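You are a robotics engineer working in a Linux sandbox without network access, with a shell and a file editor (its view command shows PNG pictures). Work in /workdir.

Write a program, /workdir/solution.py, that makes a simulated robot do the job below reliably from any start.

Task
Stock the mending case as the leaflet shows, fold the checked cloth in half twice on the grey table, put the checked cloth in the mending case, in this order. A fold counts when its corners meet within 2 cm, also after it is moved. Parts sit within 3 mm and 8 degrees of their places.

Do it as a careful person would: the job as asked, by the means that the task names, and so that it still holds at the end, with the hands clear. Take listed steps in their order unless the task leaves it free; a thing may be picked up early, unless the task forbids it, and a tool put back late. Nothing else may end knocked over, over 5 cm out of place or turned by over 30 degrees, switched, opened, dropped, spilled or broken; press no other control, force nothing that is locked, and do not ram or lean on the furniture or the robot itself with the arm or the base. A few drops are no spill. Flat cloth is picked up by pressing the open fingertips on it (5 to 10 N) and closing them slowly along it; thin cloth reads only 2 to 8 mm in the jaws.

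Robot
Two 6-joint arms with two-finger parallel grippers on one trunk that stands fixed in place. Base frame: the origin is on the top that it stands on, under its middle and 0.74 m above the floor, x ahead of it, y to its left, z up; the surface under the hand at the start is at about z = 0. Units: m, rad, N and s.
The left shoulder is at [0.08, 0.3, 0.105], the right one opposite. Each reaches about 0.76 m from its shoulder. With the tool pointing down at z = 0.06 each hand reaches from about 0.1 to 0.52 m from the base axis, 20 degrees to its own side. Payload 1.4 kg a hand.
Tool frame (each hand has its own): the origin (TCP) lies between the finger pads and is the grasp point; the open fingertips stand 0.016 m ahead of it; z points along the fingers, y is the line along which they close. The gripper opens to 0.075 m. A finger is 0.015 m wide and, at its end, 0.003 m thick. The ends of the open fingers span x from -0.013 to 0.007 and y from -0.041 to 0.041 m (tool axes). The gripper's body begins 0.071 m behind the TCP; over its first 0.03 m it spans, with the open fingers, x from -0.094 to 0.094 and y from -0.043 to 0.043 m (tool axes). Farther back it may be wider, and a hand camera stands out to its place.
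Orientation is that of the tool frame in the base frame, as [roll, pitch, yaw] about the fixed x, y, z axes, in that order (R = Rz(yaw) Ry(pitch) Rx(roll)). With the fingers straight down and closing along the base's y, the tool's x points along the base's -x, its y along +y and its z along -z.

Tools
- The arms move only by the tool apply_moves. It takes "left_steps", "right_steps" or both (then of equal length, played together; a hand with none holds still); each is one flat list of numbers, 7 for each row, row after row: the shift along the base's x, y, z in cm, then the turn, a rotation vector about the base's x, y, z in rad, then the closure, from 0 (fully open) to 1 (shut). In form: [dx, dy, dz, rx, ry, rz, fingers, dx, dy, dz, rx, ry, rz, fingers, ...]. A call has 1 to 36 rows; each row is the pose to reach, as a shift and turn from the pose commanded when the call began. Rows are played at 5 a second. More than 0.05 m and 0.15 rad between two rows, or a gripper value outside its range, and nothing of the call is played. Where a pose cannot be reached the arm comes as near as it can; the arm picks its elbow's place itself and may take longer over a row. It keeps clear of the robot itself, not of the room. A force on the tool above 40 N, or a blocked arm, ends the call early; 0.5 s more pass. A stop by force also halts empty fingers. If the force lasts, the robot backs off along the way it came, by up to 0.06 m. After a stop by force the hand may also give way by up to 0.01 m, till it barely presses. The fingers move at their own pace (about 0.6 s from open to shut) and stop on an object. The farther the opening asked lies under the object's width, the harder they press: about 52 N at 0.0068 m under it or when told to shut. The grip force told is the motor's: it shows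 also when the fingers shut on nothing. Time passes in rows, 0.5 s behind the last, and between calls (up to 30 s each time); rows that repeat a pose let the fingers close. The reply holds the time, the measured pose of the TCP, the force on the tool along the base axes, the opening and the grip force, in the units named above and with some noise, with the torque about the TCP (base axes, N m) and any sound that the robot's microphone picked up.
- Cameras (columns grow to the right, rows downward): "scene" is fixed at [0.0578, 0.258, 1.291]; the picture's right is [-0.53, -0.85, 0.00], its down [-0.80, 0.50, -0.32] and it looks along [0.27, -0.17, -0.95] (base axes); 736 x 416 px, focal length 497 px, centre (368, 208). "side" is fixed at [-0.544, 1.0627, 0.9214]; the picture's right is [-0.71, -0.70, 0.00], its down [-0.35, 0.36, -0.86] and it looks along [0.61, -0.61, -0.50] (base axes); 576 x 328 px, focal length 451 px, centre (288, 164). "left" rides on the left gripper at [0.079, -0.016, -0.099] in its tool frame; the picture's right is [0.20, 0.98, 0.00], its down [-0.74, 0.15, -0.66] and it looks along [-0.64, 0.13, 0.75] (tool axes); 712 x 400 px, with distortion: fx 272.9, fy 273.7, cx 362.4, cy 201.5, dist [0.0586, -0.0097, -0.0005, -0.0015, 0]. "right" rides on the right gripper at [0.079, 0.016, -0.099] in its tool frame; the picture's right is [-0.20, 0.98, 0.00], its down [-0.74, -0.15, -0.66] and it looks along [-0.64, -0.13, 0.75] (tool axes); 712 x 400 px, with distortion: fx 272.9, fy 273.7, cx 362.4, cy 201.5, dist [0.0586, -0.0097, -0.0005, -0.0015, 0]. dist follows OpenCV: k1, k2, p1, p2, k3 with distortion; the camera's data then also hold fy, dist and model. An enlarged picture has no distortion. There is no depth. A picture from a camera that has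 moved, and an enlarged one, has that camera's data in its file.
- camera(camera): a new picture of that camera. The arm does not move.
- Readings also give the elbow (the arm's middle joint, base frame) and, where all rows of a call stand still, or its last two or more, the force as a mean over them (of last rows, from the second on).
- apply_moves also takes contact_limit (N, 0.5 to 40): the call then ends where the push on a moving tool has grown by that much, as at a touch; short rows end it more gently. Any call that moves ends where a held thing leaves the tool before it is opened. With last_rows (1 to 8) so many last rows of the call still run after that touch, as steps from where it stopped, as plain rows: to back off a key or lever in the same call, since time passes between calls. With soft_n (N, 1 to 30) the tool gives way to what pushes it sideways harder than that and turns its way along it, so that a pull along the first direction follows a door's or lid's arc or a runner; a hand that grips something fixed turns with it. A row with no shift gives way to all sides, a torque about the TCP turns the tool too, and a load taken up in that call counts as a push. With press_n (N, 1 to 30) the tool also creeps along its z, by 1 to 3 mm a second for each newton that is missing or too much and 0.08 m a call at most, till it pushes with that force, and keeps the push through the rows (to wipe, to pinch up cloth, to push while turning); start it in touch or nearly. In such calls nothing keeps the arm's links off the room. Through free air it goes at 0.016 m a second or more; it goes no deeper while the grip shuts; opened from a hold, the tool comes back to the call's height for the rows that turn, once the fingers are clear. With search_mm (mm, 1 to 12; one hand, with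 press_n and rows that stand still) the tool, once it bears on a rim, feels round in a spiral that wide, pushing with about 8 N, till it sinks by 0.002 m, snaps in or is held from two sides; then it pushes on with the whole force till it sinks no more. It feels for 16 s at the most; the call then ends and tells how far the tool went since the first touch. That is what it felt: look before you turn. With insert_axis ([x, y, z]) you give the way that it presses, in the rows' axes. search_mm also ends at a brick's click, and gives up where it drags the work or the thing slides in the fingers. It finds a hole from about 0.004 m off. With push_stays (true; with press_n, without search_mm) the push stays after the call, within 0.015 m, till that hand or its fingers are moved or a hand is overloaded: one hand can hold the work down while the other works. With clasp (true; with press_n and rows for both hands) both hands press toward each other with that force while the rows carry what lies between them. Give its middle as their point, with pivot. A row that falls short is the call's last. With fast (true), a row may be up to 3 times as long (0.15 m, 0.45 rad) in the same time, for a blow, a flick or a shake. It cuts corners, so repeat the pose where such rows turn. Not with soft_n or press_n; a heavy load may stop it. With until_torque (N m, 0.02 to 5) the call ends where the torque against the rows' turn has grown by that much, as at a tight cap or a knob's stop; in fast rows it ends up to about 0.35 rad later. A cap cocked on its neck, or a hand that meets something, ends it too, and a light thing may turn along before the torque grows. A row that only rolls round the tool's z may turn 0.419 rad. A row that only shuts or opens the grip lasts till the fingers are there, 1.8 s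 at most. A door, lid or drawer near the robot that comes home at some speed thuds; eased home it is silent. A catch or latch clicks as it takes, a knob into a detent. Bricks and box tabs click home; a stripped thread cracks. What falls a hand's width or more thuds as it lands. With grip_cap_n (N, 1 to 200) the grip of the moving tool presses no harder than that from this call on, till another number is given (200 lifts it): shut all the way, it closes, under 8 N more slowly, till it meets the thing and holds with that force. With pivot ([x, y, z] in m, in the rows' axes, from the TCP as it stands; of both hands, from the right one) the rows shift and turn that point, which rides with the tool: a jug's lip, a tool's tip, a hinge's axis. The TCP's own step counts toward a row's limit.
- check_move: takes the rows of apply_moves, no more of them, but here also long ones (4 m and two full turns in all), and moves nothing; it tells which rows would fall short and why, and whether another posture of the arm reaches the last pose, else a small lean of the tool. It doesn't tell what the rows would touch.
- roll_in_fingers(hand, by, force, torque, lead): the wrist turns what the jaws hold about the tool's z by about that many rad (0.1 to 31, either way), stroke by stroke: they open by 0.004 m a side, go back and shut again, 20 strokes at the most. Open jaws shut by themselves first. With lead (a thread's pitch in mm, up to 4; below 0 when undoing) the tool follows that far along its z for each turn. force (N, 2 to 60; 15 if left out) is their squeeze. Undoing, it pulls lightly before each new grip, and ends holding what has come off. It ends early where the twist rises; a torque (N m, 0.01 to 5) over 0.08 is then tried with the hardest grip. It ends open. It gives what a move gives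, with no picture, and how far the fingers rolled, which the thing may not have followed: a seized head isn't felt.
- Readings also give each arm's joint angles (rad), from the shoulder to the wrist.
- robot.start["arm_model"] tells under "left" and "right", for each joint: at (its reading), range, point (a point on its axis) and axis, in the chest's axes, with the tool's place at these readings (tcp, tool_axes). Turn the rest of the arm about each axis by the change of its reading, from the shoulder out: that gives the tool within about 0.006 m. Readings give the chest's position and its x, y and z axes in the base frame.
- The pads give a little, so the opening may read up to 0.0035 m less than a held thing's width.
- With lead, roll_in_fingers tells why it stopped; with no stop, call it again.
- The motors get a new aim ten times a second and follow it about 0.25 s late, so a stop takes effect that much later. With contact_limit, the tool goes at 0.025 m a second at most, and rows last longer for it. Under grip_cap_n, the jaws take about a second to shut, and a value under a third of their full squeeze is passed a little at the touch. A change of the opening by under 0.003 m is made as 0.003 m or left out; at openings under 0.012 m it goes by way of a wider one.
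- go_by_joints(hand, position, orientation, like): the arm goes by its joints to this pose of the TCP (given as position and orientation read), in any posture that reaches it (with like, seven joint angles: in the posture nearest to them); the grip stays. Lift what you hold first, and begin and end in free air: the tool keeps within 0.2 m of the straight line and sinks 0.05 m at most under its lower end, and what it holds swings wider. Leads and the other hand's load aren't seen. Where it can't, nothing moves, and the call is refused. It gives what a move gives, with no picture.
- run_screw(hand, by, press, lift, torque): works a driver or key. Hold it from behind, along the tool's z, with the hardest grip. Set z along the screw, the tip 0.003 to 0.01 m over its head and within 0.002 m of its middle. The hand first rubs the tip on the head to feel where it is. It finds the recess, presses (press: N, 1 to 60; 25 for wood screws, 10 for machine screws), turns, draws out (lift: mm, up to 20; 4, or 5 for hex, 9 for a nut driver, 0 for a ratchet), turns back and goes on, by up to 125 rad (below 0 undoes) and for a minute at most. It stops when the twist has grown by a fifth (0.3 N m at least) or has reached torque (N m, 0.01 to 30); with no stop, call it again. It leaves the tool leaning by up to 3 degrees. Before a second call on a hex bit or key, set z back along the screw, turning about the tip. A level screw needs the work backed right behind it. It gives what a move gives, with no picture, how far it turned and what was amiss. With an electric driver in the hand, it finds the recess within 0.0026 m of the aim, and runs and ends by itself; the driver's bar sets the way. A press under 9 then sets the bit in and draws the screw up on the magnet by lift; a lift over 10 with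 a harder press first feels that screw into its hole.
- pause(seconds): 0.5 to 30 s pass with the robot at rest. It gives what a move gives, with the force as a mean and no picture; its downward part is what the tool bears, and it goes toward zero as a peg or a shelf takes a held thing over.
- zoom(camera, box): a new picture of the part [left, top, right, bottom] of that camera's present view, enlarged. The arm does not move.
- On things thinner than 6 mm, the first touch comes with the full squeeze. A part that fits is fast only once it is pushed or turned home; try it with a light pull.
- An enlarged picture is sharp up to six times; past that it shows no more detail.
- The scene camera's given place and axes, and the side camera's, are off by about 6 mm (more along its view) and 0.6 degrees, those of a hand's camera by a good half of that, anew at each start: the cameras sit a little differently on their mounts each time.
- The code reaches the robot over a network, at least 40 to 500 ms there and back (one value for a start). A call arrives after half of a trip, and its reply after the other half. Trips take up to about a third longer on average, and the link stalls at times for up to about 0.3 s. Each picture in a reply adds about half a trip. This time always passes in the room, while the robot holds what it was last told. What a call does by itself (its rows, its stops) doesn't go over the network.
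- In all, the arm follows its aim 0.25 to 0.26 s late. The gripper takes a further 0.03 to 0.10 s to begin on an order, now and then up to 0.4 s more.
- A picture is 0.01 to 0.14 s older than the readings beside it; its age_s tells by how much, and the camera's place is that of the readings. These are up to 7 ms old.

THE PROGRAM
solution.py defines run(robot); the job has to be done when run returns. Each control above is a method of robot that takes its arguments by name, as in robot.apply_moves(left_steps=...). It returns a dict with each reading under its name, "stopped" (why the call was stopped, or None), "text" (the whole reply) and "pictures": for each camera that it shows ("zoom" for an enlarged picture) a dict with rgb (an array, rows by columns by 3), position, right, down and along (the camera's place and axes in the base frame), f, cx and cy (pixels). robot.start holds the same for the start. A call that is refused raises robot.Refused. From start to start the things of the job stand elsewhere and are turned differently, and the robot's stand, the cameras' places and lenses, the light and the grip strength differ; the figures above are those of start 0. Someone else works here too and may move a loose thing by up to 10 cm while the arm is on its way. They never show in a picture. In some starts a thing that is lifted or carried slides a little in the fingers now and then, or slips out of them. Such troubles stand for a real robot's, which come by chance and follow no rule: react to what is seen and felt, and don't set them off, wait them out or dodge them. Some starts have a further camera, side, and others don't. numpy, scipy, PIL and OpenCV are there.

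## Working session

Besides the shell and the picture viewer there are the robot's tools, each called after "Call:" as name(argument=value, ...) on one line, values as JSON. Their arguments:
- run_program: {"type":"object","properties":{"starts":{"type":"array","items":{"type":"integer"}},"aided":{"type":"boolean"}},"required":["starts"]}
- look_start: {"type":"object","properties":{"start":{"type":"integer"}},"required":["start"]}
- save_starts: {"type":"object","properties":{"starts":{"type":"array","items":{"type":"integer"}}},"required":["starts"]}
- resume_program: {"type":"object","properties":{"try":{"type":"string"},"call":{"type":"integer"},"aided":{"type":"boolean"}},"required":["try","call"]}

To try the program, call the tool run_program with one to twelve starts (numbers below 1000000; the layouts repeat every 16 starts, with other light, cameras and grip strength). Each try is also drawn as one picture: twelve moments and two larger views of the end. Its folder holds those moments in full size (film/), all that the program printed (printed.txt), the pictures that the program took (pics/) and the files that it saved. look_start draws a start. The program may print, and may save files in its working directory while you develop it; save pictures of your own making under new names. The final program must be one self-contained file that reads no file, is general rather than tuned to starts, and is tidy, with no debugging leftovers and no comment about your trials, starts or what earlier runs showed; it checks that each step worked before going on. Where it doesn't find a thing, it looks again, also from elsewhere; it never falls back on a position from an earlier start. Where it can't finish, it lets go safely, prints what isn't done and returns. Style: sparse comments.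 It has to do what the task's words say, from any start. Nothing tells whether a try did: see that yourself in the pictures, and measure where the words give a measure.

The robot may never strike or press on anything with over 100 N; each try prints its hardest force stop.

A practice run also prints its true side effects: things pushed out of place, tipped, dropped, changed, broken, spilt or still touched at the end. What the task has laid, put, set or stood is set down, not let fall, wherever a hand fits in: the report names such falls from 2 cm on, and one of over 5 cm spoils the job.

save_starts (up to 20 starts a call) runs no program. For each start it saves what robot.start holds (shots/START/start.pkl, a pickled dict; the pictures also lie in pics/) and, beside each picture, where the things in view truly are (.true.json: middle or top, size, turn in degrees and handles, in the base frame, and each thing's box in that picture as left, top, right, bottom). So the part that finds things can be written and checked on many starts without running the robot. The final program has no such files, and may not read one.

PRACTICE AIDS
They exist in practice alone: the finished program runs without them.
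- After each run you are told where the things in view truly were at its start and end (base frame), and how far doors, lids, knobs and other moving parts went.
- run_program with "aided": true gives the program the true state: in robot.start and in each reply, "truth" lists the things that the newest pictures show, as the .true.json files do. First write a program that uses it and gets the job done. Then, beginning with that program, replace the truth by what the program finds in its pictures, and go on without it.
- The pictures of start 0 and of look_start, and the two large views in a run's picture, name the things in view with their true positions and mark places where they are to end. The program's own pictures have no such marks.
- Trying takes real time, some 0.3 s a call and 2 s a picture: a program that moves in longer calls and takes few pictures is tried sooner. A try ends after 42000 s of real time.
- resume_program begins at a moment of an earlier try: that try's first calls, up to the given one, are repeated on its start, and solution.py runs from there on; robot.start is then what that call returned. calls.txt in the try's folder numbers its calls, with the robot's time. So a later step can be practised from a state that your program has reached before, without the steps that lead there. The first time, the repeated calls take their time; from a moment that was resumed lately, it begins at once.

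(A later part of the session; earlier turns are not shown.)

```bash
cd /workdir && cat lg; for s in 6 157 189; do echo "== $s"; grep -E 'behind|GAP|TROUBLE|roll|NOTE' runs/160_start$s/log.txt | cut -c1-160; done; cat x/c19.py; cat x/drop.py; cat x/full.py
```

```text
#!/bin/bash
# lg RUN [pattern] : level-1 log lines
grep -v "^[0-9]* [0-9]*s     " /workdir/runs/$1/log.txt | tr -s ' ' | sed 's/\[ /[/g' | grep -E "${2:-.}" | cut -c1-${W:-200}
== 6
57 85s  GAP 2.5 2.5
168 248s  NOTE width 154.4
181 265s  GAP 3.7 3.2
183 266s  NOTE behind 0.0
200 285s     view 52 scene roll_to_middle
200 285s  NOTE roll -56.9 False -27.0
205 292s     view 55 scene roll_to_middle
205 292s  NOTE roll -40.9 False -27.0
== 157
49 78s  GAP 2.7 2.6
123 191s  NOTE width 150.6
136 211s  GAP 2.2 1.8
138 212s  NOTE behind 0.6221
157 238s  GAP 2.2 2.6
159 239s  NOTE behind 0.0
176 260s     view 48 scene roll_to_middle
176 260s  NOTE roll -54.8 24.1 -4.2
181 267s     view 51 scene roll_to_middle
181 267s  NOTE roll -38.0 18.5 0.7548
== 189
52 86s  GAP 2.7 2.2
126 198s  NOTE width 146.5
139 218s  GAP 2.7 1.9
141 220s  NOTE behind 0.0
158 240s     view 43 scene roll_to_middle
158 240s  NOTE roll -51.5 18.5 -12.6
163 248s     view 46 scene roll_to_middle
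163 248s  NOTE roll -34.7 2.8272 -28.8

def run(robot):
  try:
    n,rig=ready(robot); T.update(now=1,room=1); T.update(VAR.get(n,{})); dev('VAR',VAR.get(n)); virtual_parts(rig); f=Folder(rig)
    [setattr(SecondFold,k,v) for k,v in T.items() if k.isupper()]; [setattr(FirstFold,k[2:],v) for k,v in T.items() if k[:2]=='f_']
    f.persist(f.fold_twice)
    if T.get('crimp'): f.persist(f.flatten_corners)
    if T.get('stow'): f.persist(f.stow)
  except Exception as e: dev('CRASH',repr(e),[(x.name,x.lineno) for x in traceback.extract_tb(e.__traceback__)])

def run(robot):
    try:
        n,rig=ready(robot); st=Stocker(rig); r=np.random.default_rng(n)
        T['drop']={name:r.uniform(.2,1.1) for name in ORDER}; T['tilt']=n%4!=0
        dev('END',st.stock_all())
        rig.right.stand_aside(apply(rig.room.case,rectangle(-.02,.06,.1,0))); rig.look(apply(rig.room.case,rectangle(-.1,.3,.3,.02)))
    except Exception: dev('CRASH',traceback.format_exc()[-700:])
T.update(now=1)
```

```bash
cd /workdir; ls runs/160_start6 runs/160_start6/pics | head -90 | tr '\n' ' '; ./lg 160_start6 'slide|sheet|cloth|corner' | cut -c1-220 | head -60
```

```text
runs/160_start6: calls.txt film film.png log.txt pics printed.txt solution.py state_fold1.pkl state_fold2.pkl state_ready1.pkl state_ready2.pkl views.pkl  runs/160_start6/pics: 000_left.json 000_left.png 000_right.json 000_right.png 000_scene.json 000_scene.png 000_side.json 000_side.png 008_zoom.json 008_zoom.png 012_zoom.json 012_zoom.png 015_zoom.json 015_zoom.png 035_zoom.json 035_zoom.png 036_zoom.json 036_zoom.png 040_zoom.json 040_zoom.png 052_zoom.json 052_zoom.png 053_zoom.json 053_zoom.png 054_zoom.json 054_zoom.png 059_scene.json 059_scene.png 060_zoom.json 060_zoom.png 061_zoom.json 061_zoom.png 063_scene.json 063_scene.png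 065_scene.json 065_scene.png 066_zoom.json 066_zoom.png 067_zoom.json 067_zoom.png 072_scene.json 072_scene.png 073_zoom.json 073_zoom.png 077_scene.json 077_scene.png 078_zoom.json 078_zoom.png 079_zoom.json 079_zoom.png 081_zoom.json 081_zoom.png 082_zoom.json 082_zoom.png 083_zoom.json 083_zoom.png 084_scene.json 084_scene.png 086_zoom.json 086_zoom.png 087_zoom.json 087_zoom.png 088_zoom.json 088_zoom.png 089_scene.json 089_scene.png 094_scene.json 094_scene.png 095_zoom.json 095_zoom.png 096_zoom.json 096_zoom.png 098_scene.json 098_scene.png 099_zoom.json 13 16s cloth sheet [393. 237.] 0.01 [348. 339.] 0.92 | 222,401,2 237,67,1 569,76,1 554,409,1 | max 0 0.002 1.0
23 37s slide [0.3 0.168 0. ] -0.01 left right [0.36 0.36 0.27 0.29] [0.36 0.12 0.27 0.05] expect sheet [309. 174.] 0.00 [348. 339.] 0.92
32 52s cloth sheet [306. 171.] -0.00 [343. 342.] 0.93 | 139,338,2 149,4,1 481,10,1 468,343,1 | max 0 0.003 1.0
43 68s corner l pinch 3:-2,-4,1
44 68s corner r pinch 2:1,2,1
69 103s corner l aim_at_other_end 0:-2,-4,1
70 103s corner r aim_at_other_end 1:0,2,1
74 106s corner l aim_at_other_end 0:-1,-3,1
75 106s corner r aim_at_other_end 1:-0,3,1
105 141s cloth sheet [362. 197.] -0.08 [168. 360.] 0.89 | 03:-4,-13 z1,3 12:-9,-5 z1,2 | max 13 0.015 0.53
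114 160s slide [0.285 0.133 0. ] -1.4953 left [0.37 0.1 0.2 0.11] expect sheet [269. 182.] -0.78 [168. 360.] 0.89
122 173s cloth sheet [271. 186.] -0.80 [170. 350.] 0.90 | 03:-12,-7 z1,4 12:-10,3 z1,2 | max 14 0.015 0.53
146 215s slide [0.285 0.133 0. ] -0.7671 left [0.39 0.27 0.43 0.09] expect sheet [288. 116.] -1.52 [170. 350.] 0.90
156 231s cloth sheet [293. 120.] -1.52 [177. 341.] 0.93 | 03:-13,3 z1,4 12:-6,9 z1,2 | max 13 0.015 0.52
167 248s corner l see_corners
168 248s corner r see_corners 0:3,-1,1 3:-10,2,4
194 277s corner r see_corners 1:6,7,1 2:-4,14,2
199 285s corner r see_corners 1:8,5,1 2:-2,12,2
204 292s corner r see_corners 1:7,6,1 2:-4,12,2
233 322s corner r see_corners 1:37,2,1 2:26,5,1 3:2,4,2
248 345s cloth sheet [340. 156.] 0.08 [183. 185.] 0.87 | @290,67 3:-46,-12,-6 2:-21,-9,-6 1:-10,-12,-6 | max 47 0.039 0.27
```

```bash
cd /workdir && ./lg 160_start6 | sed -n '/^167/,$p' | cut -c1-200 | head -50; ls runs/160_start6/pics | grep png | tail -52 | tr '\n' ' '
```

```text
167 248s corner l see_corners
168 248s corner r see_corners 0:3,-1,1 3:-10,2,4
168 248s NOTE width 154.4
170 254s TIGHT r ['fold', 'make', 'take_up', 'pinch'] 2 [0.43 -0.09 0.03] own 216 range 0.54
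172 256s now pressed 467,45,1 141,26,1 135,35,2 454,47,4 | 444,187,2 451,75,2
174 256s TIGHT r ['fold', 'make', 'take_up', 'pinch'] 3 [0.41 -0.09 0.03] own 213 range 0.53
176 257s now loaded 467,45,1 141,26,1 135,35,2 453,47,4 | 442,186,2 448,77,2
176 257s TIGHT r ['make', 'take_up', 'pinch', 'squeeze'] 3 [0.41 -0.09 0.03] own 212 range 0.51
178 262s now shut 439,60,15 140,29,1 134,38,2 438,51,16 | 425,182,2 432,80,3
180 262s TIGHT r ['make', 'take_up', 'pinch', 'carry'] 8 [0.41 -0.09 0.03] own 213 range 0.55
181 265s GAP 3.7 3.2
183 266s NOTE behind 0.0
184 266s now checked 423,58,30 144,27,1 136,36,2 424,48,29 | 414,179,23 420,78,20
186 269s now lift 415,58,82 145,27,1 137,35,2 416,49,81 | 406,179,77 412,79,72
192 277s now low 363,100,60 280,53,1 270,60,2 363,91,60 | 364,223,53 365,117,47
194 277s corner r see_corners 1:6,7,1 2:-4,14,2
194 277s held r0:10,-1,-4 r3:18,-1,-8 gaps 3.5 3.2
199 285s corner r see_corners 1:8,5,1 2:-2,12,2
200 285s NOTE roll -56.9 False -27.0
204 292s corner r see_corners 1:7,6,1 2:-4,12,2
205 292s NOTE roll -40.9 False -27.0
210 304s now down 292,72,27 276,53,1 264,58,1 294,62,27 | 282,193,15 295,87,14
215 306s now wide 289,73,29 276,53,1 264,57,2 291,60,28 | 281,194,14 293,85,12
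217 309s now open 288,72,30 276,53,1 264,57,1 290,60,29 | 257,193,53 269,81,47
225 320s now open 296,70,7 289,56,1 278,59,1 254,57,2 | 278,198,53 297,92,46
233 322s corner r see_corners 1:37,2,1 2:26,5,1 3:2,4,2
242 339s now open 302,76,7 292,65,1 281,68,1 256,65,1 | 270,80,47 479,-233,156
248 345s cloth sheet [340. 156.] 0.08 [183. 185.] 0.87 | @290,67 3:-46,-12,-6 2:-21,-9,-6 1:-10,-12,-6 | max 47 0.039 0.27
248 345s STATE fold2
121_zoom.png 137_zoom.png 138_zoom.png 142_zoom.png 173_zoom.png 177_zoom.png 181_zoom.png 192_zoom.png 193_zoom.png 194_zoom.png 198_scene.png 199_zoom.png 200_zoom.png 202_scene.png 204_scene.png 205_zoom.png 206_zoom.png 209_zoom.png 210_scene.png 212_scene.png 213_zoom.png 214_zoom.png 218_scene.png 219_zoom.png 220_zoom.png 224_zoom.png 225_zoom.png 226_zoom.png 230_zoom.png 231_zoom.png 232_zoom.png 237_scene.png 238_zoom.png 239_zoom.png 240_zoom.png 242_scene.png 244_scene.png 245_zoom.png 246_zoom.png 247_zoom.png 252_scene.png 253_zoom.png 254_zoom.png 255_zoom.png 257_zoom.png 258_zoom.png 259_zoom.png 260_zoom.png 270_scene.png 272_zoom.png 275_zoom.png 276_zoom.png 
```

```bash
cd /workdir && grep -n "zoom" runs/160_start6/calls.txt | tail -28 | cut -c1-110 | head -22; python3 - <<'E'
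from PIL import Image
ims=[Image.open(f'/workdir/runs/160_start6/pics/{n}.png').convert('RGB') for n in ('226_zoom','232_zoom','238_zoom','253_zoom')]
w,h=ims[0].size
o=Image.new('RGB',(2*w,2*h))
for i,im in enumerate(ims): o.paste(im.resize((w,h)),((i%2)*w,(i//2)*h))
o.save('/workdir/v/a.png'); print(o.size)
E
```

```text
180:180 261.8 s zoom
183:183 266.6 s zoom
187:187 268.8 s zoom
188:188 268.9 s zoom
193:193 276.8 s zoom
194:194 276.9 s zoom
198:198 285.3 s zoom
199:199 285.4 s zoom
200:200 285.7 s zoom
203:203 292.0 s zoom
204:204 292.2 s zoom
205:205 292.4 s zoom
211:211 304.7 s zoom
212:212 304.8 s zoom
213:213 305.0 s zoom
218:218 309.3 s zoom
219:219 309.4 s zoom
220:220 309.6 s zoom
226:226 319.7 s zoom
227:227 319.9 s zoom
228:228 320.0 s zoom
230:230 322.5 s zoom
(1472, 832)
```

View /workdir/v/a.png

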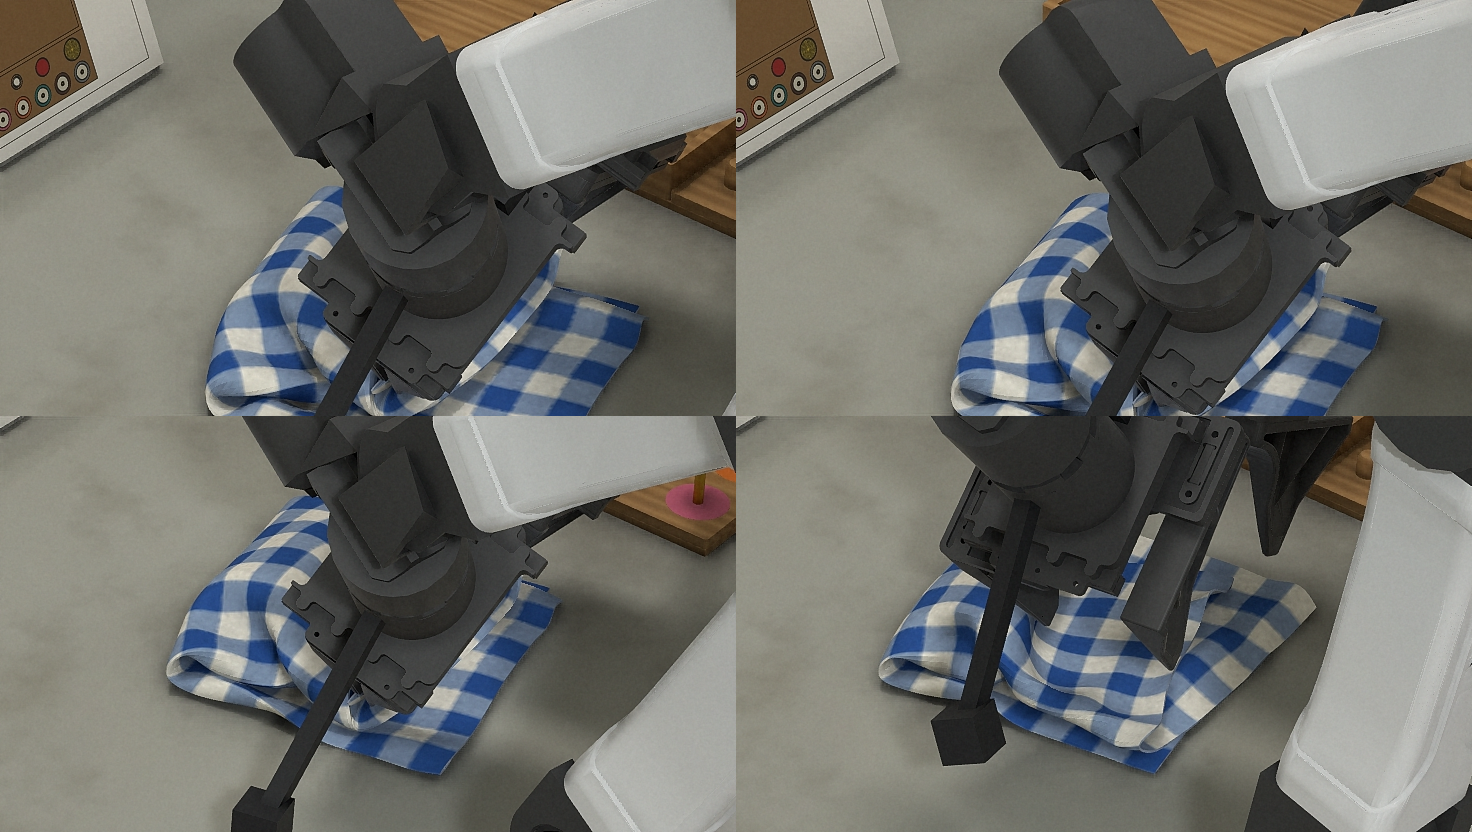

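```bash
cd /workdir && grep -H -E "TROUBLE|CRASH" runs/1[0-9][0-9]_*/log.txt runs/0[4-9][0-9]_*/log.txt | sed 's#runs/##; s#/log.txt##' | cut -c1-230 | awk '{k=$1; sub(/:.*/,"",k); if(c[k]++<1) print}' | cut -c1-210 | head -80
```

```text
101_start29:145 246s  CRASH Trouble('the fingers did not catch the cloth') [('run', 2156), ('fold', 2019), ('make', 1864), ('take_up', 1756)]
102_start9:87 146s  CRASH Stopped('the left arm fell short') [('run', 2172), ('fold', 2036), ('make', 1861), ('crease', 1804), ('go', 1718), ('carry', 1194), ('play', 1182)]
105_start109:191 286s  CRASH Stopped('stopped in row 6 (right hand): the held thing left the tool; the commanded pose is now the measured one') [('run', 2176), ('stow', 2057), ('pinch_fold', 2048), ('carry', 11
105_start141:218 360s  CRASH Stopped('stopped in row 5 (right hand): the held thing left the tool; the commanded pose is now the measured one') [('run', 2176), ('stow', 2057), ('pinch_fold', 2048), ('carry', 11
105_start173:246 470s  CRASH Trouble('the fingers did not catch the folded cloth') [('run', 2176), ('stow', 2061)]
105_start45:235 366s  CRASH Trouble('the fingers did not catch the folded cloth') [('run', 2176), ('stow', 2061)]
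105_start93:235 355s  CRASH Trouble('the fingers did not catch the folded cloth') [('run', 2176), ('stow', 2061)]
119_start173:10 386s  CRASH Trouble('the robot refused apply_moves: row 1 steps farther than a row can; nothing moved') [('run', 2165), ('stow', 2058), ('pinch_fold', 2045), ('squeeze', 1688), ('play', 1175), (
122_start93:10 310s  CRASH ValueError('matmul: Input operand 1 has a mismatch in its core dimension 0, with gufunc signature (n?,k),(k,m?)->(n?,m?) (size 0 is different from 4)') [('run', 2165), ('stow', 2058),
135_start0:253 510s  TROUBLE there is no room to slide the cloth [('persist', 2145), ('stow', 2124), ('slide', 2019)]
135_start13:204 344s  TROUBLE there is no room to slide the cloth [('persist', 2145), ('stow', 2124), ('slide', 2019)]
135_start2:196 308s  TROUBLE there is no room to slide the cloth [('persist', 2145), ('stow', 2124), ('slide', 2019)]
135_start45:205 333s  TROUBLE there is no room to slide the cloth [('persist', 2145), ('stow', 2124), ('slide', 2019)]
135_start6:282 438s  TROUBLE there is no room to slide the cloth [('persist', 2145), ('stow', 2124), ('slide', 2019)]
135_start9:198 365s  TROUBLE there is no room to slide the cloth [('persist', 2145), ('stow', 2124), ('slide', 2019)]
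136_start16:392 579s  TROUBLE brown it is no longer where it was
136_start17:107 164s  TROUBLE pin pot it is no longer where it was
136_start19:172 305s  TROUBLE thimble stopped in row 7 (right hand): the held thing left the tool; the commanded pose is now the measured one
136_start21:109 146s  TROUBLE pin pot stopped in row 1 (right hand): the held thing left the tool; the commanded pose is now the measured one
136_start22:140 202s  TROUBLE tape measure the right arm cannot get there
136_start24:137 204s  TROUBLE tape measure the right arm cannot get there
136_start26:144 215s  TROUBLE tape measure the right arm cannot get there
136_start27:212 345s  TROUBLE thimble it was not found
137_start0:24 44s  TROUBLE pin pot dropped
137_start13:31 53s  TROUBLE pin pot dropped
137_start2:30 46s  TROUBLE pin pot dropped
137_start9:33 60s  TROUBLE pin pot dropped
141_start6:221 304s  TROUBLE there is no room to slide the cloth [('persist', 2288), ('fold_twice', 2200), ('fold', 2187), ('arrange', 2179), ('slide', 2165)]
142_start32:278 411s  TROUBLE teal it is no longer where it was
142_start34:98 149s  TROUBLE pin pot it is no longer where it was
142_start35:140 218s  TROUBLE tape measure it is no longer where it was
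142_start36:399 514s  TROUBLE grey it is no longer where it was
142_start37:94 124s  TROUBLE pin pot it is no longer where it was
142_start40:101 159s  TROUBLE pin pot it is no longer where it was
142_start42:161 284s  TROUBLE tape measure it is not seen in the fingers
146_start6:310 470s  TROUBLE the fingers did not catch the folded cloth [('persist', 2432), ('stow', 2406), ('draw_in', 2378), ('pinch_peak', 2371)]
149_start6:258 378s  CRASH Stopped('the right arm fell short') [('run', 2608), ('recover', 2424), ('withdraw', 1087), ('glide', 1081), ('follow', 1078), ('play', 1261)]
150_start0:172 359s  TROUBLE the fingers did not catch the cloth [('persist', 2429), ('fold_twice', 2284), ('fold', 2276), ('make', 2098), ('take_up', 1958)]
152_start125:146 207s  TROUBLE stopped in row 7 (right hand): the held thing left the tool; the commanded pose is now the measured one [('persist', 2434), ('fold_twice', 2289), ('fold', 2281), ('make', 2110), (
154_start6:279 405s  TROUBLE the fingers did not catch the folded cloth [('persist', 2434), ('stow', 2408), ('draw_in', 2380), ('pinch_peak', 2373)]
158_start0:239 439s  TROUBLE the fingers did not catch the cloth [('persist', 2371), ('fold_twice', 2284), ('fold', 2276), ('make', 2099), ('take_up', 1938)]
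158_start6:273 410s  TROUBLE a fold did not come out right [('persist', 2371), ('fold_twice', 2286)]
040_start0:190 406s  CRASH Trouble('the cloth is out of reach') [('run', 2053), ('fold', 1921)]
040_start13:93 179s  CRASH Trouble('the cloth is out of reach') [('run', 2053), ('fold', 1921)]
040_start2:175 288s  CRASH Trouble('the cloth is out of reach') [('run', 2053), ('fold', 1921)]
040_start29:105 200s  CRASH Trouble('the cloth is out of reach') [('run', 2053), ('fold', 1921)]
040_start6:103 179s  CRASH Trouble('the cloth is out of reach') [('run', 2053), ('fold', 1921)]
040_start9:89 183s  CRASH Trouble('the cloth is out of reach') [('run', 2053), ('fold', 1921)]
041_start0:111 248s  CRASH Stopped('the left arm fell short') [('run', 2056), ('fold', 1922), ('arrange', 1913), ('slide', 1900), ('play', 1180)]
041_start2:162 289s  CRASH Stopped('the left arm fell short') [('run', 2057), ('arrange', 1913), ('slide', 1902), ('carry', 1192), ('play', 1180)]
041_start29:169 314s  CRASH Stopped('the left arm fell short') [('run', 2056), ('fold', 1927), ('make', 1844), ('lay', 1835), ('carry', 1192), ('play', 1180)]
041_start6:101 173s  CRASH Stopped('the left arm fell short') [('run', 2056), ('fold', 1922), ('arrange', 1913), ('slide', 1900), ('play', 1180)]
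041_start9:196 394s  CRASH Stopped('stopped in row 7 (left hand): the arm was blocked (forearm on something outside); the commanded pose is now the measured one') [('run', 2057), ('arrange', 1913), ('slide', 19
042_start0:19 41s  CRASH NameError("name 'spots' is not defined") [('run', 2088), ('fold', 1952), ('arrange', 1945), ('slide', 1936)]
042_start13:20 38s  CRASH NameError("name 'spots' is not defined") [('run', 2088), ('fold', 1952), ('arrange', 1945), ('slide', 1936)]
042_start2:16 28s  CRASH NameError("name 'spots' is not defined") [('run', 2088), ('fold', 1952), ('arrange', 1945), ('slide', 1936)]
042_start29:16 30s  CRASH NameError("name 'spots' is not defined") [('run', 2088), ('fold', 1952), ('arrange', 1945), ('slide', 1936)]
042_start6:22 35s  CRASH NameError("name 'spots' is not defined") [('run', 2088), ('fold', 1952), ('arrange', 1945), ('slide', 1936)]
042_start9:16 31s  CRASH NameError("name 'spots' is not defined") [('run', 2088), ('fold', 1952), ('arrange', 1945), ('slide', 1936)]
043_start13:131 234s  CRASH Trouble('a corner of the cloth is not where it should be') [('run', 2114), ('fold', 1985), ('make', 1868), ('hang_and_lay', 1853), ('aim_at_near_end', 1739), ('see_corners', 1730)]
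043_start29:138 241s  CRASH Trouble('a corner of the cloth is not where it should be') [('run', 2114), ('fold', 1985), ('make', 1868), ('hang_and_lay', 1853), ('aim_at_near_end', 1739), ('see_corners', 1730)]
043_start6:109 173s  CRASH Trouble('the left arm cannot get there') [('run', 2114), ('fold', 1980), ('arrange', 1973), ('survey', 1894), ('look_closer', 1906), ('go_to_any', 1093)]
044_start6:111 175s  CRASH Trouble('the right arm has no free way') [('run', 2091), ('fold', 1958), ('arrange', 1950), ('slide', 1934), ('travel', 1005)]
063_start0:123 262s  CRASH Stopped('the left arm fell short') [('run', 2130), ('fold', 1993), ('arrange', 1985), ('slide', 1973), ('carry', 1192), ('play', 1180)]
063_start29:117 204s  CRASH Trouble('a corner of the cloth is not where it should be') [('run', 2130), ('fold', 1998), ('make', 1855), ('aim_at_other_end', 1738), ('see_corners', 1724)]
066_start29:20 168s  CRASH Stopped('the left arm fell short') [('run', 2139), ('go', 2127), ('carry', 1192), ('play', 1180)]
072_start2:106 175s  CRASH Trouble('a corner of the cloth is not where it should be') [('run', 2139), ('fold', 2007), ('make', 1852), ('take_up', 1764), ('pinch', 1778), ('see_corners', 1726)]
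072_start9:106 199s  CRASH Trouble('a corner of the cloth is not where it should be') [('run', 2139), ('fold', 2007), ('make', 1852), ('take_up', 1764), ('pinch', 1778), ('see_corners', 1726)]
073_start2:66 133s  CRASH Trouble('there is no room to slide the cloth') [('run', 2128), ('fold', 2001), ('arrange', 1993), ('slide', 1977)]
074_start29:81 182s  CRASH Trouble('there is no room to slide the cloth') [('run', 2128), ('fold', 2001), ('arrange', 1993), ('slide', 1977)]
075_start45:107 239s  CRASH Trouble('there is no room to slide the cloth') [('run', 2128), ('fold', 2001), ('arrange', 1993), ('slide', 1977)]
076_start2:88 180s  CRASH Trouble('there is no room to slide the cloth') [('run', 2129), ('fold', 2002), ('arrange', 1994), ('slide', 1978)]
086_start9:5 316s  CRASH Trouble('the right arm has no free way') [('run', 2137), ('travel', 1005)]
099_start29:40 227s  CRASH Trouble('the right arm is too short') [('run', 2137), ('make', 1833), ('settle', 1778), ('settle', 1033), ('quiver', 1029), ('follow', 1016), ('play', 1167)]
```

```bash
cd /workdir && cat src/6_stock.py
```

```text
# ---------------------------------------------------------------- stocking

ORDER = ('pin pot', 'tape measure', 'thimble', 'needle tube', 'teal', 'orange', 'pink', 'grey', 'brown')
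PINCH = np.array([0, 0, .009])
PARTS_MIDDLE = np.array([.1, -.18, 0])


def around(part, spare):
    return part.middle + grid(*[[-1, 1]] * 3) * (abs(part.axis) * part.shape.height / 2 + part.shape.radius * .7 + spare)


def standing_lean(axes):
    """The lean of the hand at which a held part with this axis stands upright."""
    return np.arctan2(-axes[..., 0], -axes[..., 2])


class Stocker:
    """Finds the parts and sets them into the case with the right hand."""

    def __init__(self, rig):
        self.rig, self.room, self.arm = rig, rig.room, rig.right
        self.spots = self.room.free_spots(.003)
        self.unseen = np.ones(len(self.spots))
        self.searches = self.failures = 0
        self.fallen = None

    def known(self, name):
        return next((part for part in self.room.parts if part.known and part.name == name), None)

    def detect(self, view, spots):
        """Parts that stand near the spots, and the fallen one however it lies."""
        view = view.reduced(2500 / np.median(view.scale(spots)))
        parts = [part for name in ORDER for part in find_standing(view, name, spots)]
        if self.fallen and not self.known(self.fallen.name):
            parts += find_fallen(view, self.fallen.name, spots)
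        for part in parts:
            sunk = self.room.grounded(part.middle)[2] + part.shape.resting_height(part.axis) - part.middle[2]
            part.foot = part.foot + (view.eye - part.middle) * sunk.clip(0) / (view.eye - part.middle)[2]
            if part.name in THREADS:
                part.name = thread_of(view, part)
                part.shape = SHAPES[part.name]
        return distinct(parts)

    def note(self, view, within=np.inf):
        """Add what is new in the view to the room."""
        near = (norm(self.spots - view.eye) < within) & view.shows(view.project(self.spots + .02 * Z))
        self.unseen[near] *= .2
        if not self.fallen or self.known(self.fallen.name):
            near &= self.spots[:, 2] == 0
        for part in self.detect(view, self.spots[near]) if near.any() else ():
            if part.merit > .38 and not any(old.distance(part.middle) < .006 or old.hides(part.middle[None], view.eye)
                                            for old in self.room.parts):
                self.room.parts.append(part)
                dev('noted', part)  #D

    def search(self):
        """Look where least has been seen, in turn with the scene camera and with the hand."""
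        arm, case = self.arm, self.room.case
        centre, radius = (self.fallen.foot, .1 + .03 * self.searches) if self.fallen else (apply(case, PARTS_MIDDLE), .45)
        interest = self.unseen * np.exp(-(norm(self.spots - centre) / radius) ** 4)
        sample = self.rig.random.choice(self.spots, 300, p=interest / interest.sum())
        if self.searches % 3 == 0:
            arm.stand_aside(sample)
            for spot in [centre] if self.fallen and not self.searches else apply(case, grid([-.08, .25], [-.16], [0])):
                self.note(self.rig.look(spot + grid([-.19, .19], [-.22, .22], [0])))
        else:
            tools = np.concatenate([arm.viewpoints(spot, (.24, .34), 25, .03) for spot in sample[:30]])
            tools = tools[tools[:, 2, 3] > .11]
            covered = arm.sees(tools, sample) & (norm(sample - place(tools @ arm.mount)[:, None]) < .4)
            arm.go_to_any(tools[np.argsort(-covered.sum(1))])
            self.note(arm.look(sample if self.fallen else None), .5)
        self.searches += 1

    def face(self, part):
        """Go where the hand camera has a close and slanting view of the part."""
        arm = self.arm
        tools = arm.viewpoints(part.middle, (.19, .3), 600)
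        tools = tools[tools[:, 2, 3] > .1]
        eyes = place(tools @ arm.mount)
        steepness = np.maximum(unit(eyes - part.middle)[:, 2] - .8, 0)
        arm.go_to_any(tools[np.argsort(arm.effort(tools) + 40 * steepness - 6 * self.room.in_sight(part, eyes))])

    def inspect(self, part):
        """Name a part from near by, or strike it off."""
        self.face(part)
        self.room.parts.remove(part)
        spots = self.room.grounded(part.foot + grid(span(.018, .003), span(.018, .003), [0]))
        found = self.detect(self.arm.look(around(part, .025)), spots)
        dev('inspected', part, found)  #D
        sure = [new for new in found if new.merit > (.42 if new is found[0] else .55) and (new.upright or new is found[0])]
        for new in sure[::-1]:
            for old in self.room.parts:
                old.known &= old.name != new.name
            self.room.parts[:] = [old for old in self.room.parts if norm(old.middle - new.middle) > .017
                                  and (old.upright or old.known or old.merit > new.merit - .1)] + [new]
            new.known = True

    def find(self, name):
        def likelihood(part):
            return part.merit + (part.name == name) + 2 * (part.name in THREADS and name in THREADS or part.name == name)

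        last_search = min(self.searches + 9, 24)
        for _ in range(40):
            if self.known(name):
                return self.known(name)
            doubtful = [part for part in self.room.parts if not part.known and likelihood(part) > 2]
            if doubtful:
                self.inspect(max(doubtful, key=likelihood))
            elif self.searches < last_search:
                self.search()
            else:
                break
        self.fallen = self.fallen or Part(name, apply(self.room.case, PARTS_MIDDLE))
        raise Trouble('it was not found')

    def seat(self, name, mouth=False):
        x, y, top, bottom = SEATS[name]
        return apply(self.room.case, [x, y, top if mouth else bottom])

    def holds(self, part, leans, spare, without=None):
        """Tool poses that hold a part, with their leans and costs, the cheapest first."""
        arm, outward = self.arm, heading(self.arm.outward(part.foot))
        point = part.foot + (part.shape.reach + TIP - PINCH[2]) * Z if part.upright else part.middle + .003 * Z
        turns = span(2 if part.upright else 3.1, .1)
        turns, leans = grid(turns[abs(hand_down(outward + turns)[:, :, 1] @ part.axis) < .45], leans).T
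        matrices = hand_down(outward + turns, leans)
        tools = pose(point - matrices @ PINCH, matrices)
        room = np.min([arm.clearance(each, part.shape.width + spare, without=without)
                       for each in (tools, backed(tools, .025), backed(tools, .05), shifted(tools, .04 * Z))], 0)
        strain = np.nan_to_num(np.maximum(-.62 - backward(arm.root, tools)[:, 2], 0))
        costs = 2 * abs(leans - .1) + .4 * abs(turns) + .02 / np.clip(room, 1e-4, .012) + 20 * strain
        if part is without:
            costs += 3 * ~self.room.in_sight(part, place(tools @ arm.mount))
        if not part.upright:
            axes = np.array([part.righted(-matrix[:, 2]).axis @ matrix for matrix in matrices])
            costs += 40 * abs(standing_lean(axes) - .15) + 30 * abs(axes[:, 1])
        order = [i for i in np.argsort(costs) if room[i] > .001]
        return tools[order], leans[order], costs[order]

    def grasps(self, part):
        """Grasps and their openings, first those in which the part can go straight to its seat."""
        for all_leans in (np.arange(-.5, .81, .1), np.arange(-.55, 1, .025)):
            _, leans, costs = self.holds(Part(part.name, self.seat(part.name)), all_leans, .008, part)
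            seat_costs = dict(zip(leans[::-1], costs[::-1]))
            options = [(cost + seat_costs.get(lean, 50) + .02 / spare + self.failures * self.rig.random.uniform(0, 4), tool, spare)
                       for spare in (.028, .016) for tool, lean, cost in zip(*self.holds(part, all_leans, spare, part))]
            for _, tool, spare in sorted(options, key=lambda option: option[0]):
                yield tool, part.shape.width + spare

    def approach(self, part):
        """Bring the open hand behind a grasp that the robot's own check passes, and return that grasp."""
        arm, refused = self.arm, []
        for grasp, opening in self.grasps(part):
            if len(refused) < 10 and all(norm(rotvec(grasp @ inverse(other))) > .12 for other in refused):
                dev('grasp', backward(self.arm.root, grasp), 'lean', np.arccos(min(1, -grasp[2, 2])), opening)  #D
                arm.set_opening(opening)
                if arm.gets_to(backed(grasp, .05)) and self.rig.allows({arm: line(arm.goal, shifted(grasp, -.003 * Z), .01)}):
                    return grasp
                refused.append(grasp)
        raise Trouble('it cannot be reached')

    def sight(self, part, reach):
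        """Find the part anew with the hand camera and return its shift; it is struck off if it has gone."""
        view = self.arm.look(around(part, reach + .006))
        rough = view.reduced(2500 / view.scale(part.middle))
        guess = best_guess(rough, part.name, part.foot + grid(span(reach, .002), span(reach, .002), [0]), part.axis)
        if part.upright:
            guess = best_guess(rough, part.name, guess.foot + grid(span(.003, .0005), span(.003, .0005), [0]), part.axis)
        else:
            guess = closed_in(rough, guess, .003)
        fitted = fit_part(view, guess, .003, .002) if guess.merit > .2 else guess
        dev('sighted', part, guess, fitted)  #D
        if fitted.merit < .35:
            self.room.parts.remove(part)
            self.lose(part)
            raise Trouble('it is no longer where it was')
        shift, part.foot, part.axis = fitted.middle - part.middle, fitted.foot, fitted.axis
        return shift

    def pick(self, part):
        arm = self.arm
        grasp = self.approach(part)
        self.note(arm.look(), .28)
        grasp = shifted(grasp, self.sight(part, .016))
        if arm.clearance([grasp], without=part)[0] < -.004:
            raise Trouble('something is in the way')
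        arm.glide(backed(grasp, .045))
        arm.settle(grasp, .01)
        for _ in range(3):
            grasp = shifted(grasp, self.sight(part, .008))
            miss = apply(inverse(grasp) @ arm.tool, PINCH) - PINCH
            dev('grasp miss', miss * 1000)  #D
            if (abs(miss) < .002).all():
                break
            arm.settle(shifted(arm.goal, -grasp[:3, :3] @ miss))
        arm.set_opening(part.shape.width - .002, 5, grip_cap_n=25)
        arm.set_opening(0, 1)
        if abs(arm.gap - part.shape.width + .001) > .005:
            raise Trouble('the fingers did not close on it')
        self.room.parts.remove(part)
        self.fallen = None
        arm.held = held = part.moved(inverse(arm.tool)).righted(-Z)
        held.foot, held.axis = held.foot * [1, 0, 1], unit(held.axis * [1, 0, 1])
        self.check_hold()
        arm.glide(arm.raised(arm.goal, .022 + .7 * self.room.grounded(part.foot)[2]), .008)

    def holding(self):
        return self.arm.gap > self.arm.held.shape.width - .006 and self.arm.read('finger_force') > 3

    def check_hold(self):
        """Measure how the part sits in the fingers."""
        arm, held = self.arm, self.arm.held
        if not self.holding():
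            raise Trouble('it slipped out of the fingers')
        view = arm.look(around(held.moved(arm.tool), .008))
        fitted = fit_part(view, held.moved(arm.tool), 3e-5, .001)
        if fitted.merit < .62:
            dev('not as held', fitted.moved(inverse(arm.tool)))  #D
            slides = grid(span(.012, .0015), span(.6, .075), span(.018, .0015))
            axes = rot(slides * Y) @ held.axis
            feet = held.middle + slides * [1, 0, 1] - axes * held.shape.height / 2
            guess = best_guess(view.reduced(2000 / view.scale(fitted.middle)), held.name, apply(arm.tool, feet),
                               axes @ arm.tool[:3, :3].T)
            slid = max((fit_part(view, each, .0003, .02) for each in (fitted, guess)), key=lambda part: part.merit)
            if slid.merit > fitted.merit + .12:
                fitted = slid
        dev('held', fitted.moved(inverse(arm.tool)), level=1 if norm(fitted.foot - held.moved(arm.tool).foot) > .0004 else 2)  #D
        if fitted.merit < .3:
            raise Trouble('it is not seen in the fingers')
        arm.held = fitted.moved(inverse(arm.tool))

    def see_case(self, last):
        """The case's frame as the arm has it in its present posture."""
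        arm = self.arm
        view, held = arm.look(), [arm.held.moved(arm.tool)] if arm.held else []
        for doubt in (.002, .005) if last is not self.room.case else (.004, .0015):
            camera = fit_case(view, last, doubt, self.room.parts + held)
            if camera is not None:
                return view.frame @ inverse(camera)
        dev('NO CASE FIT')  #D
        return last

    def held_in_case(self, case):
        """The held part in the case's frame, and that frame seen anew."""
        self.check_hold()
        case = self.see_case(case)
        part = self.arm.held.moved(inverse(case) @ self.arm.tool)
        dev('in case', part, 'off', (part.foot - SEATS[part.name][:3]) * 1000, 'drift', (apply(case, SEATS[part.name][:3]) - self.seat(part.name, True)) * 1000)  #D
        return part, case

    def standing_poses(self, spot, most_lean=PI):
        """Tool poses that stand the held part on the spot, the best first, and the room round them."""
        arm, held = self.arm, self.arm.held
        turns = span(2, .1)
        matrices = hand_down(heading(arm.outward(spot)) + turns, np.clip(standing_lean(held.axis), -most_lean, most_lean))
        tools = pose(spot + held.shape.resting_height(matrices @ (held.axis * [1, 0, 1])) * Z - matrices @ held.middle, matrices)
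        room = np.min([arm.clearance(each, held.shape.width + .008)
                       for each in (tools, backed(tools, .025), backed(tools, .05), shifted(tools, .04 * Z))], 0)
        # What the hand cannot tip far enough is set down crosswise, to be taken from its other end.
        strain = abs(abs(turns) - 1.6 * (standing_lean(held.axis) < -.7))
        order = [i for i in np.argsort(.4 * strain + .02 / np.clip(room, 1e-4, .012)) if room[i] > -.001]
        return tools[order], room[order]

    def push_down(self, depth, case):
        self.arm.quiver(line(self.arm.goal, shifted(self.arm.goal, -depth * Z), .001 if depth < .011 else .002, rows=6), 1.15)
        return self.held_in_case(case)

    def insert(self):
        arm, name = self.arm, self.arm.held.name
        x, y, top, bottom = SEATS[name]
        dev_drop(self)  #D
        arm.go_to_any(shifted(self.standing_poses(self.seat(name))[0], (top - bottom + .016) * Z))
        part, case = self.held_in_case(self.room.case)
        for _ in range(3):
            upright = rot(case[:3, :3] @ np.cross(part.axis, Z))
            hover = pose(apply(case, [x, y, top + .004]), upright) @ pose(-apply(case, part.foot)) @ arm.tool
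            if arm.clearance([hover, shifted(hover, (bottom - top - .004) * Z)]).min() < -.003:
                raise Trouble('it has turned in the fingers')
            arm.settle(hover)
            part, case = self.held_in_case(case)
            if part.axis[2] > np.cos(.035):
                break
        hover = shifted(hover, case[:3, :3] @ ([x, y, top + .003] - part.foot))
        for attempt in range(12):
            arm.settle(hover)
            part, case = self.push_down(.0105, case)
            if .001 < top - part.foot[2] < .0035:
                part, case = self.push_down(.004, case)
            if part.foot[2] < top - .003:
                break
            if part.axis[2] < np.cos(.12) or norm(part.foot - [x, y, top]) > .008:
                raise Trouble('it has slid in the fingers')
            eye = apply(inverse(case), place(arm.tool @ arm.mount))
            on_rim = eye + (part.foot - eye) * (top - .0003 - eye[2]) / (part.foot[2] - eye[2])
            scatter = rot(2.4 * attempt * Z) @ X * .0005 * np.sqrt(max(attempt - 1, 0))
            hover = shifted(hover, case[:3, :3] @ flat([x, y, top] - on_rim + scatter) * (.6 if attempt else .8))
            dev('on rim', (on_rim - [x, y, top]) * 1000)  #D
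        else:
            raise Trouble('it does not go in')
        dev('PECKS', name, attempt + 1)  #D
        for _ in range(3):
            part, case = self.push_down(part.foot[2] - bottom + .004, case)
            if part.foot[2] < bottom + .0015:
                break
        arm.glide(shifted(arm.goal, (arm.tool[2, 3] - arm.goal[2, 3]) * Z))
        part = self.release()
        if not self.sits(part, case):
            self.face(part)
            if not self.sits(part, self.room.case):
                raise Trouble('it does not sit in its place')
        part.foot, part.axis = self.seat(name), Z

    def sits(self, part, case):
        case, seat = self.see_case(case), self.seat(part.name)
        view = self.arm.look(around(part, .008))
        view.frame = self.room.case @ inverse(case) @ view.frame
        seen = fit_part(view, Part(part.name, seat), .0001, .02)
        dev('SEATED', seen, (seen.foot - seat) * 1000)  #D
        return seen.merit > .4 and norm(seen.foot - seat) < .0017 and seen.axis[2] > np.cos(.1)

    def release(self):
        arm, part = self.arm, self.arm.held.moved(self.arm.tool)
        arm.held, part.known = None, True
        self.room.parts.append(part)
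        arm.set_opening(part.shape.width + .01, 3)
        arm.withdraw()
        if norm(place(arm.goal) - place(arm.tool)) > .009:
            arm.retake_aim()
        return part

    def set_aside(self):
        """Stand the held part, as upright as the hand can, on a free spot within easy reach."""
        arm, room = self.arm, self.room
        spots = self.spots[(self.unseen < .3) & (apply(inverse(room.case), self.spots)[:, 1] < .06)][::23]
        ease = (np.minimum(room.distance(flat(spots) + .03 * Z), .06) - .5 * abs(norm(spots - flat(place(arm.root))) - .3)
                - .1 * norm(spots - place(arm.tool)) + room.on_table(spots, .05))
        for lean in np.arange(min(abs(standing_lean(arm.held.axis)), 1.1), -.01, -.07):
            choices = (self.standing_poses(spot, lean) for spot in spots[np.argsort(-ease)[:300:10]])
            tools = [tools[0] for tools, clear in choices if len(tools) and clear[0] > .001]
            if tools:
                break
        else:
            raise Trouble('there is no room to set it down')
        arm.go_to_any(shifted(np.array(tools), .02 * Z))
        self.check_hold()
        part = arm.held.moved(arm.tool)
        spot = room.grounded(part.middle)
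        dev('ASIDE', spot, 'lean', standing_lean(arm.held.axis), lean)  #D
        arm.quiver(line(arm.goal, shifted(arm.tool, spot + (part.shape.resting_height(part.axis) - .003) * Z - part.middle), .002), 1)
        part = self.release()
        if part.axis[2] < .995:
            part.foot, part.axis, part.known, self.fallen = spot, Z, False, part
            self.lose(part)

    def recover(self):
        """Get the hand free and empty after a step that did not work."""
        arm = self.arm
        self.rig.call('pause', seconds=.5)
        if norm(place(arm.goal) - place(arm.tool)) > .009 or arm.halted:
            arm.retake_aim()
        if arm.held is not None and self.holding():
            arm.glide(arm.raised(arm.goal, .03), .008)
            with suppress(Trouble):
                self.check_hold()
            self.set_aside()
            return
        if arm.held is not None:
            self.fallen, arm.held = Part(arm.held.name, self.room.grounded(tip(arm.tool))), None
            self.lose(self.fallen)
        if arm.tool[2, 3] < .07:
            arm.set_opening(min(arm.gap + .012, OPEN))
            arm.withdraw()

    def lose(self, part):
        dev('LOST', part)  #D
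        self.unseen[norm(self.spots - part.foot) < .13], self.searches = 1, 0

    def fell_home(self):
        """Whether the fallen part has dropped into its seat."""
        part = Part(self.fallen.name, self.seat(self.fallen.name))
        if norm(self.fallen.foot - part.foot) > .05:
            return False
        self.face(part)
        if not self.sits(part, self.room.case):
            return False
        self.room.parts[:] = [old for old in self.room.parts if norm(old.middle - part.middle) > .017] + [part]
        part.known = True
        return True

    def stock(self, name):
        """Set a part in its place. Returns the fault if that cannot be done."""
        save_state(self, self.rig, name[:4].strip())  #D
        self.fallen, self.searches = None, 0
        for self.failures in range(10):
            try:
                if self.failures:
                    self.recover()
                if not (self.fallen and self.fell_home()):
                    self.pick(self.find(name))
                    self.insert()
                return None
            except Trouble as trouble:
                reason = trouble
                dev('TROUBLE', name, reason)  #D
        with suppress(Trouble):
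            self.recover()
        return f'set the {name}{" spool" * (name in THREADS)} in its place ({reason})'

    def stock_all(self):
        """Stock the case in the leaflet's order. Returns what could not be done."""
        while len(self.room.parts) < len(ORDER) and self.searches < 5:
            self.search()
        return [fault for fault in map(self.stock, ORDER) if fault]
```

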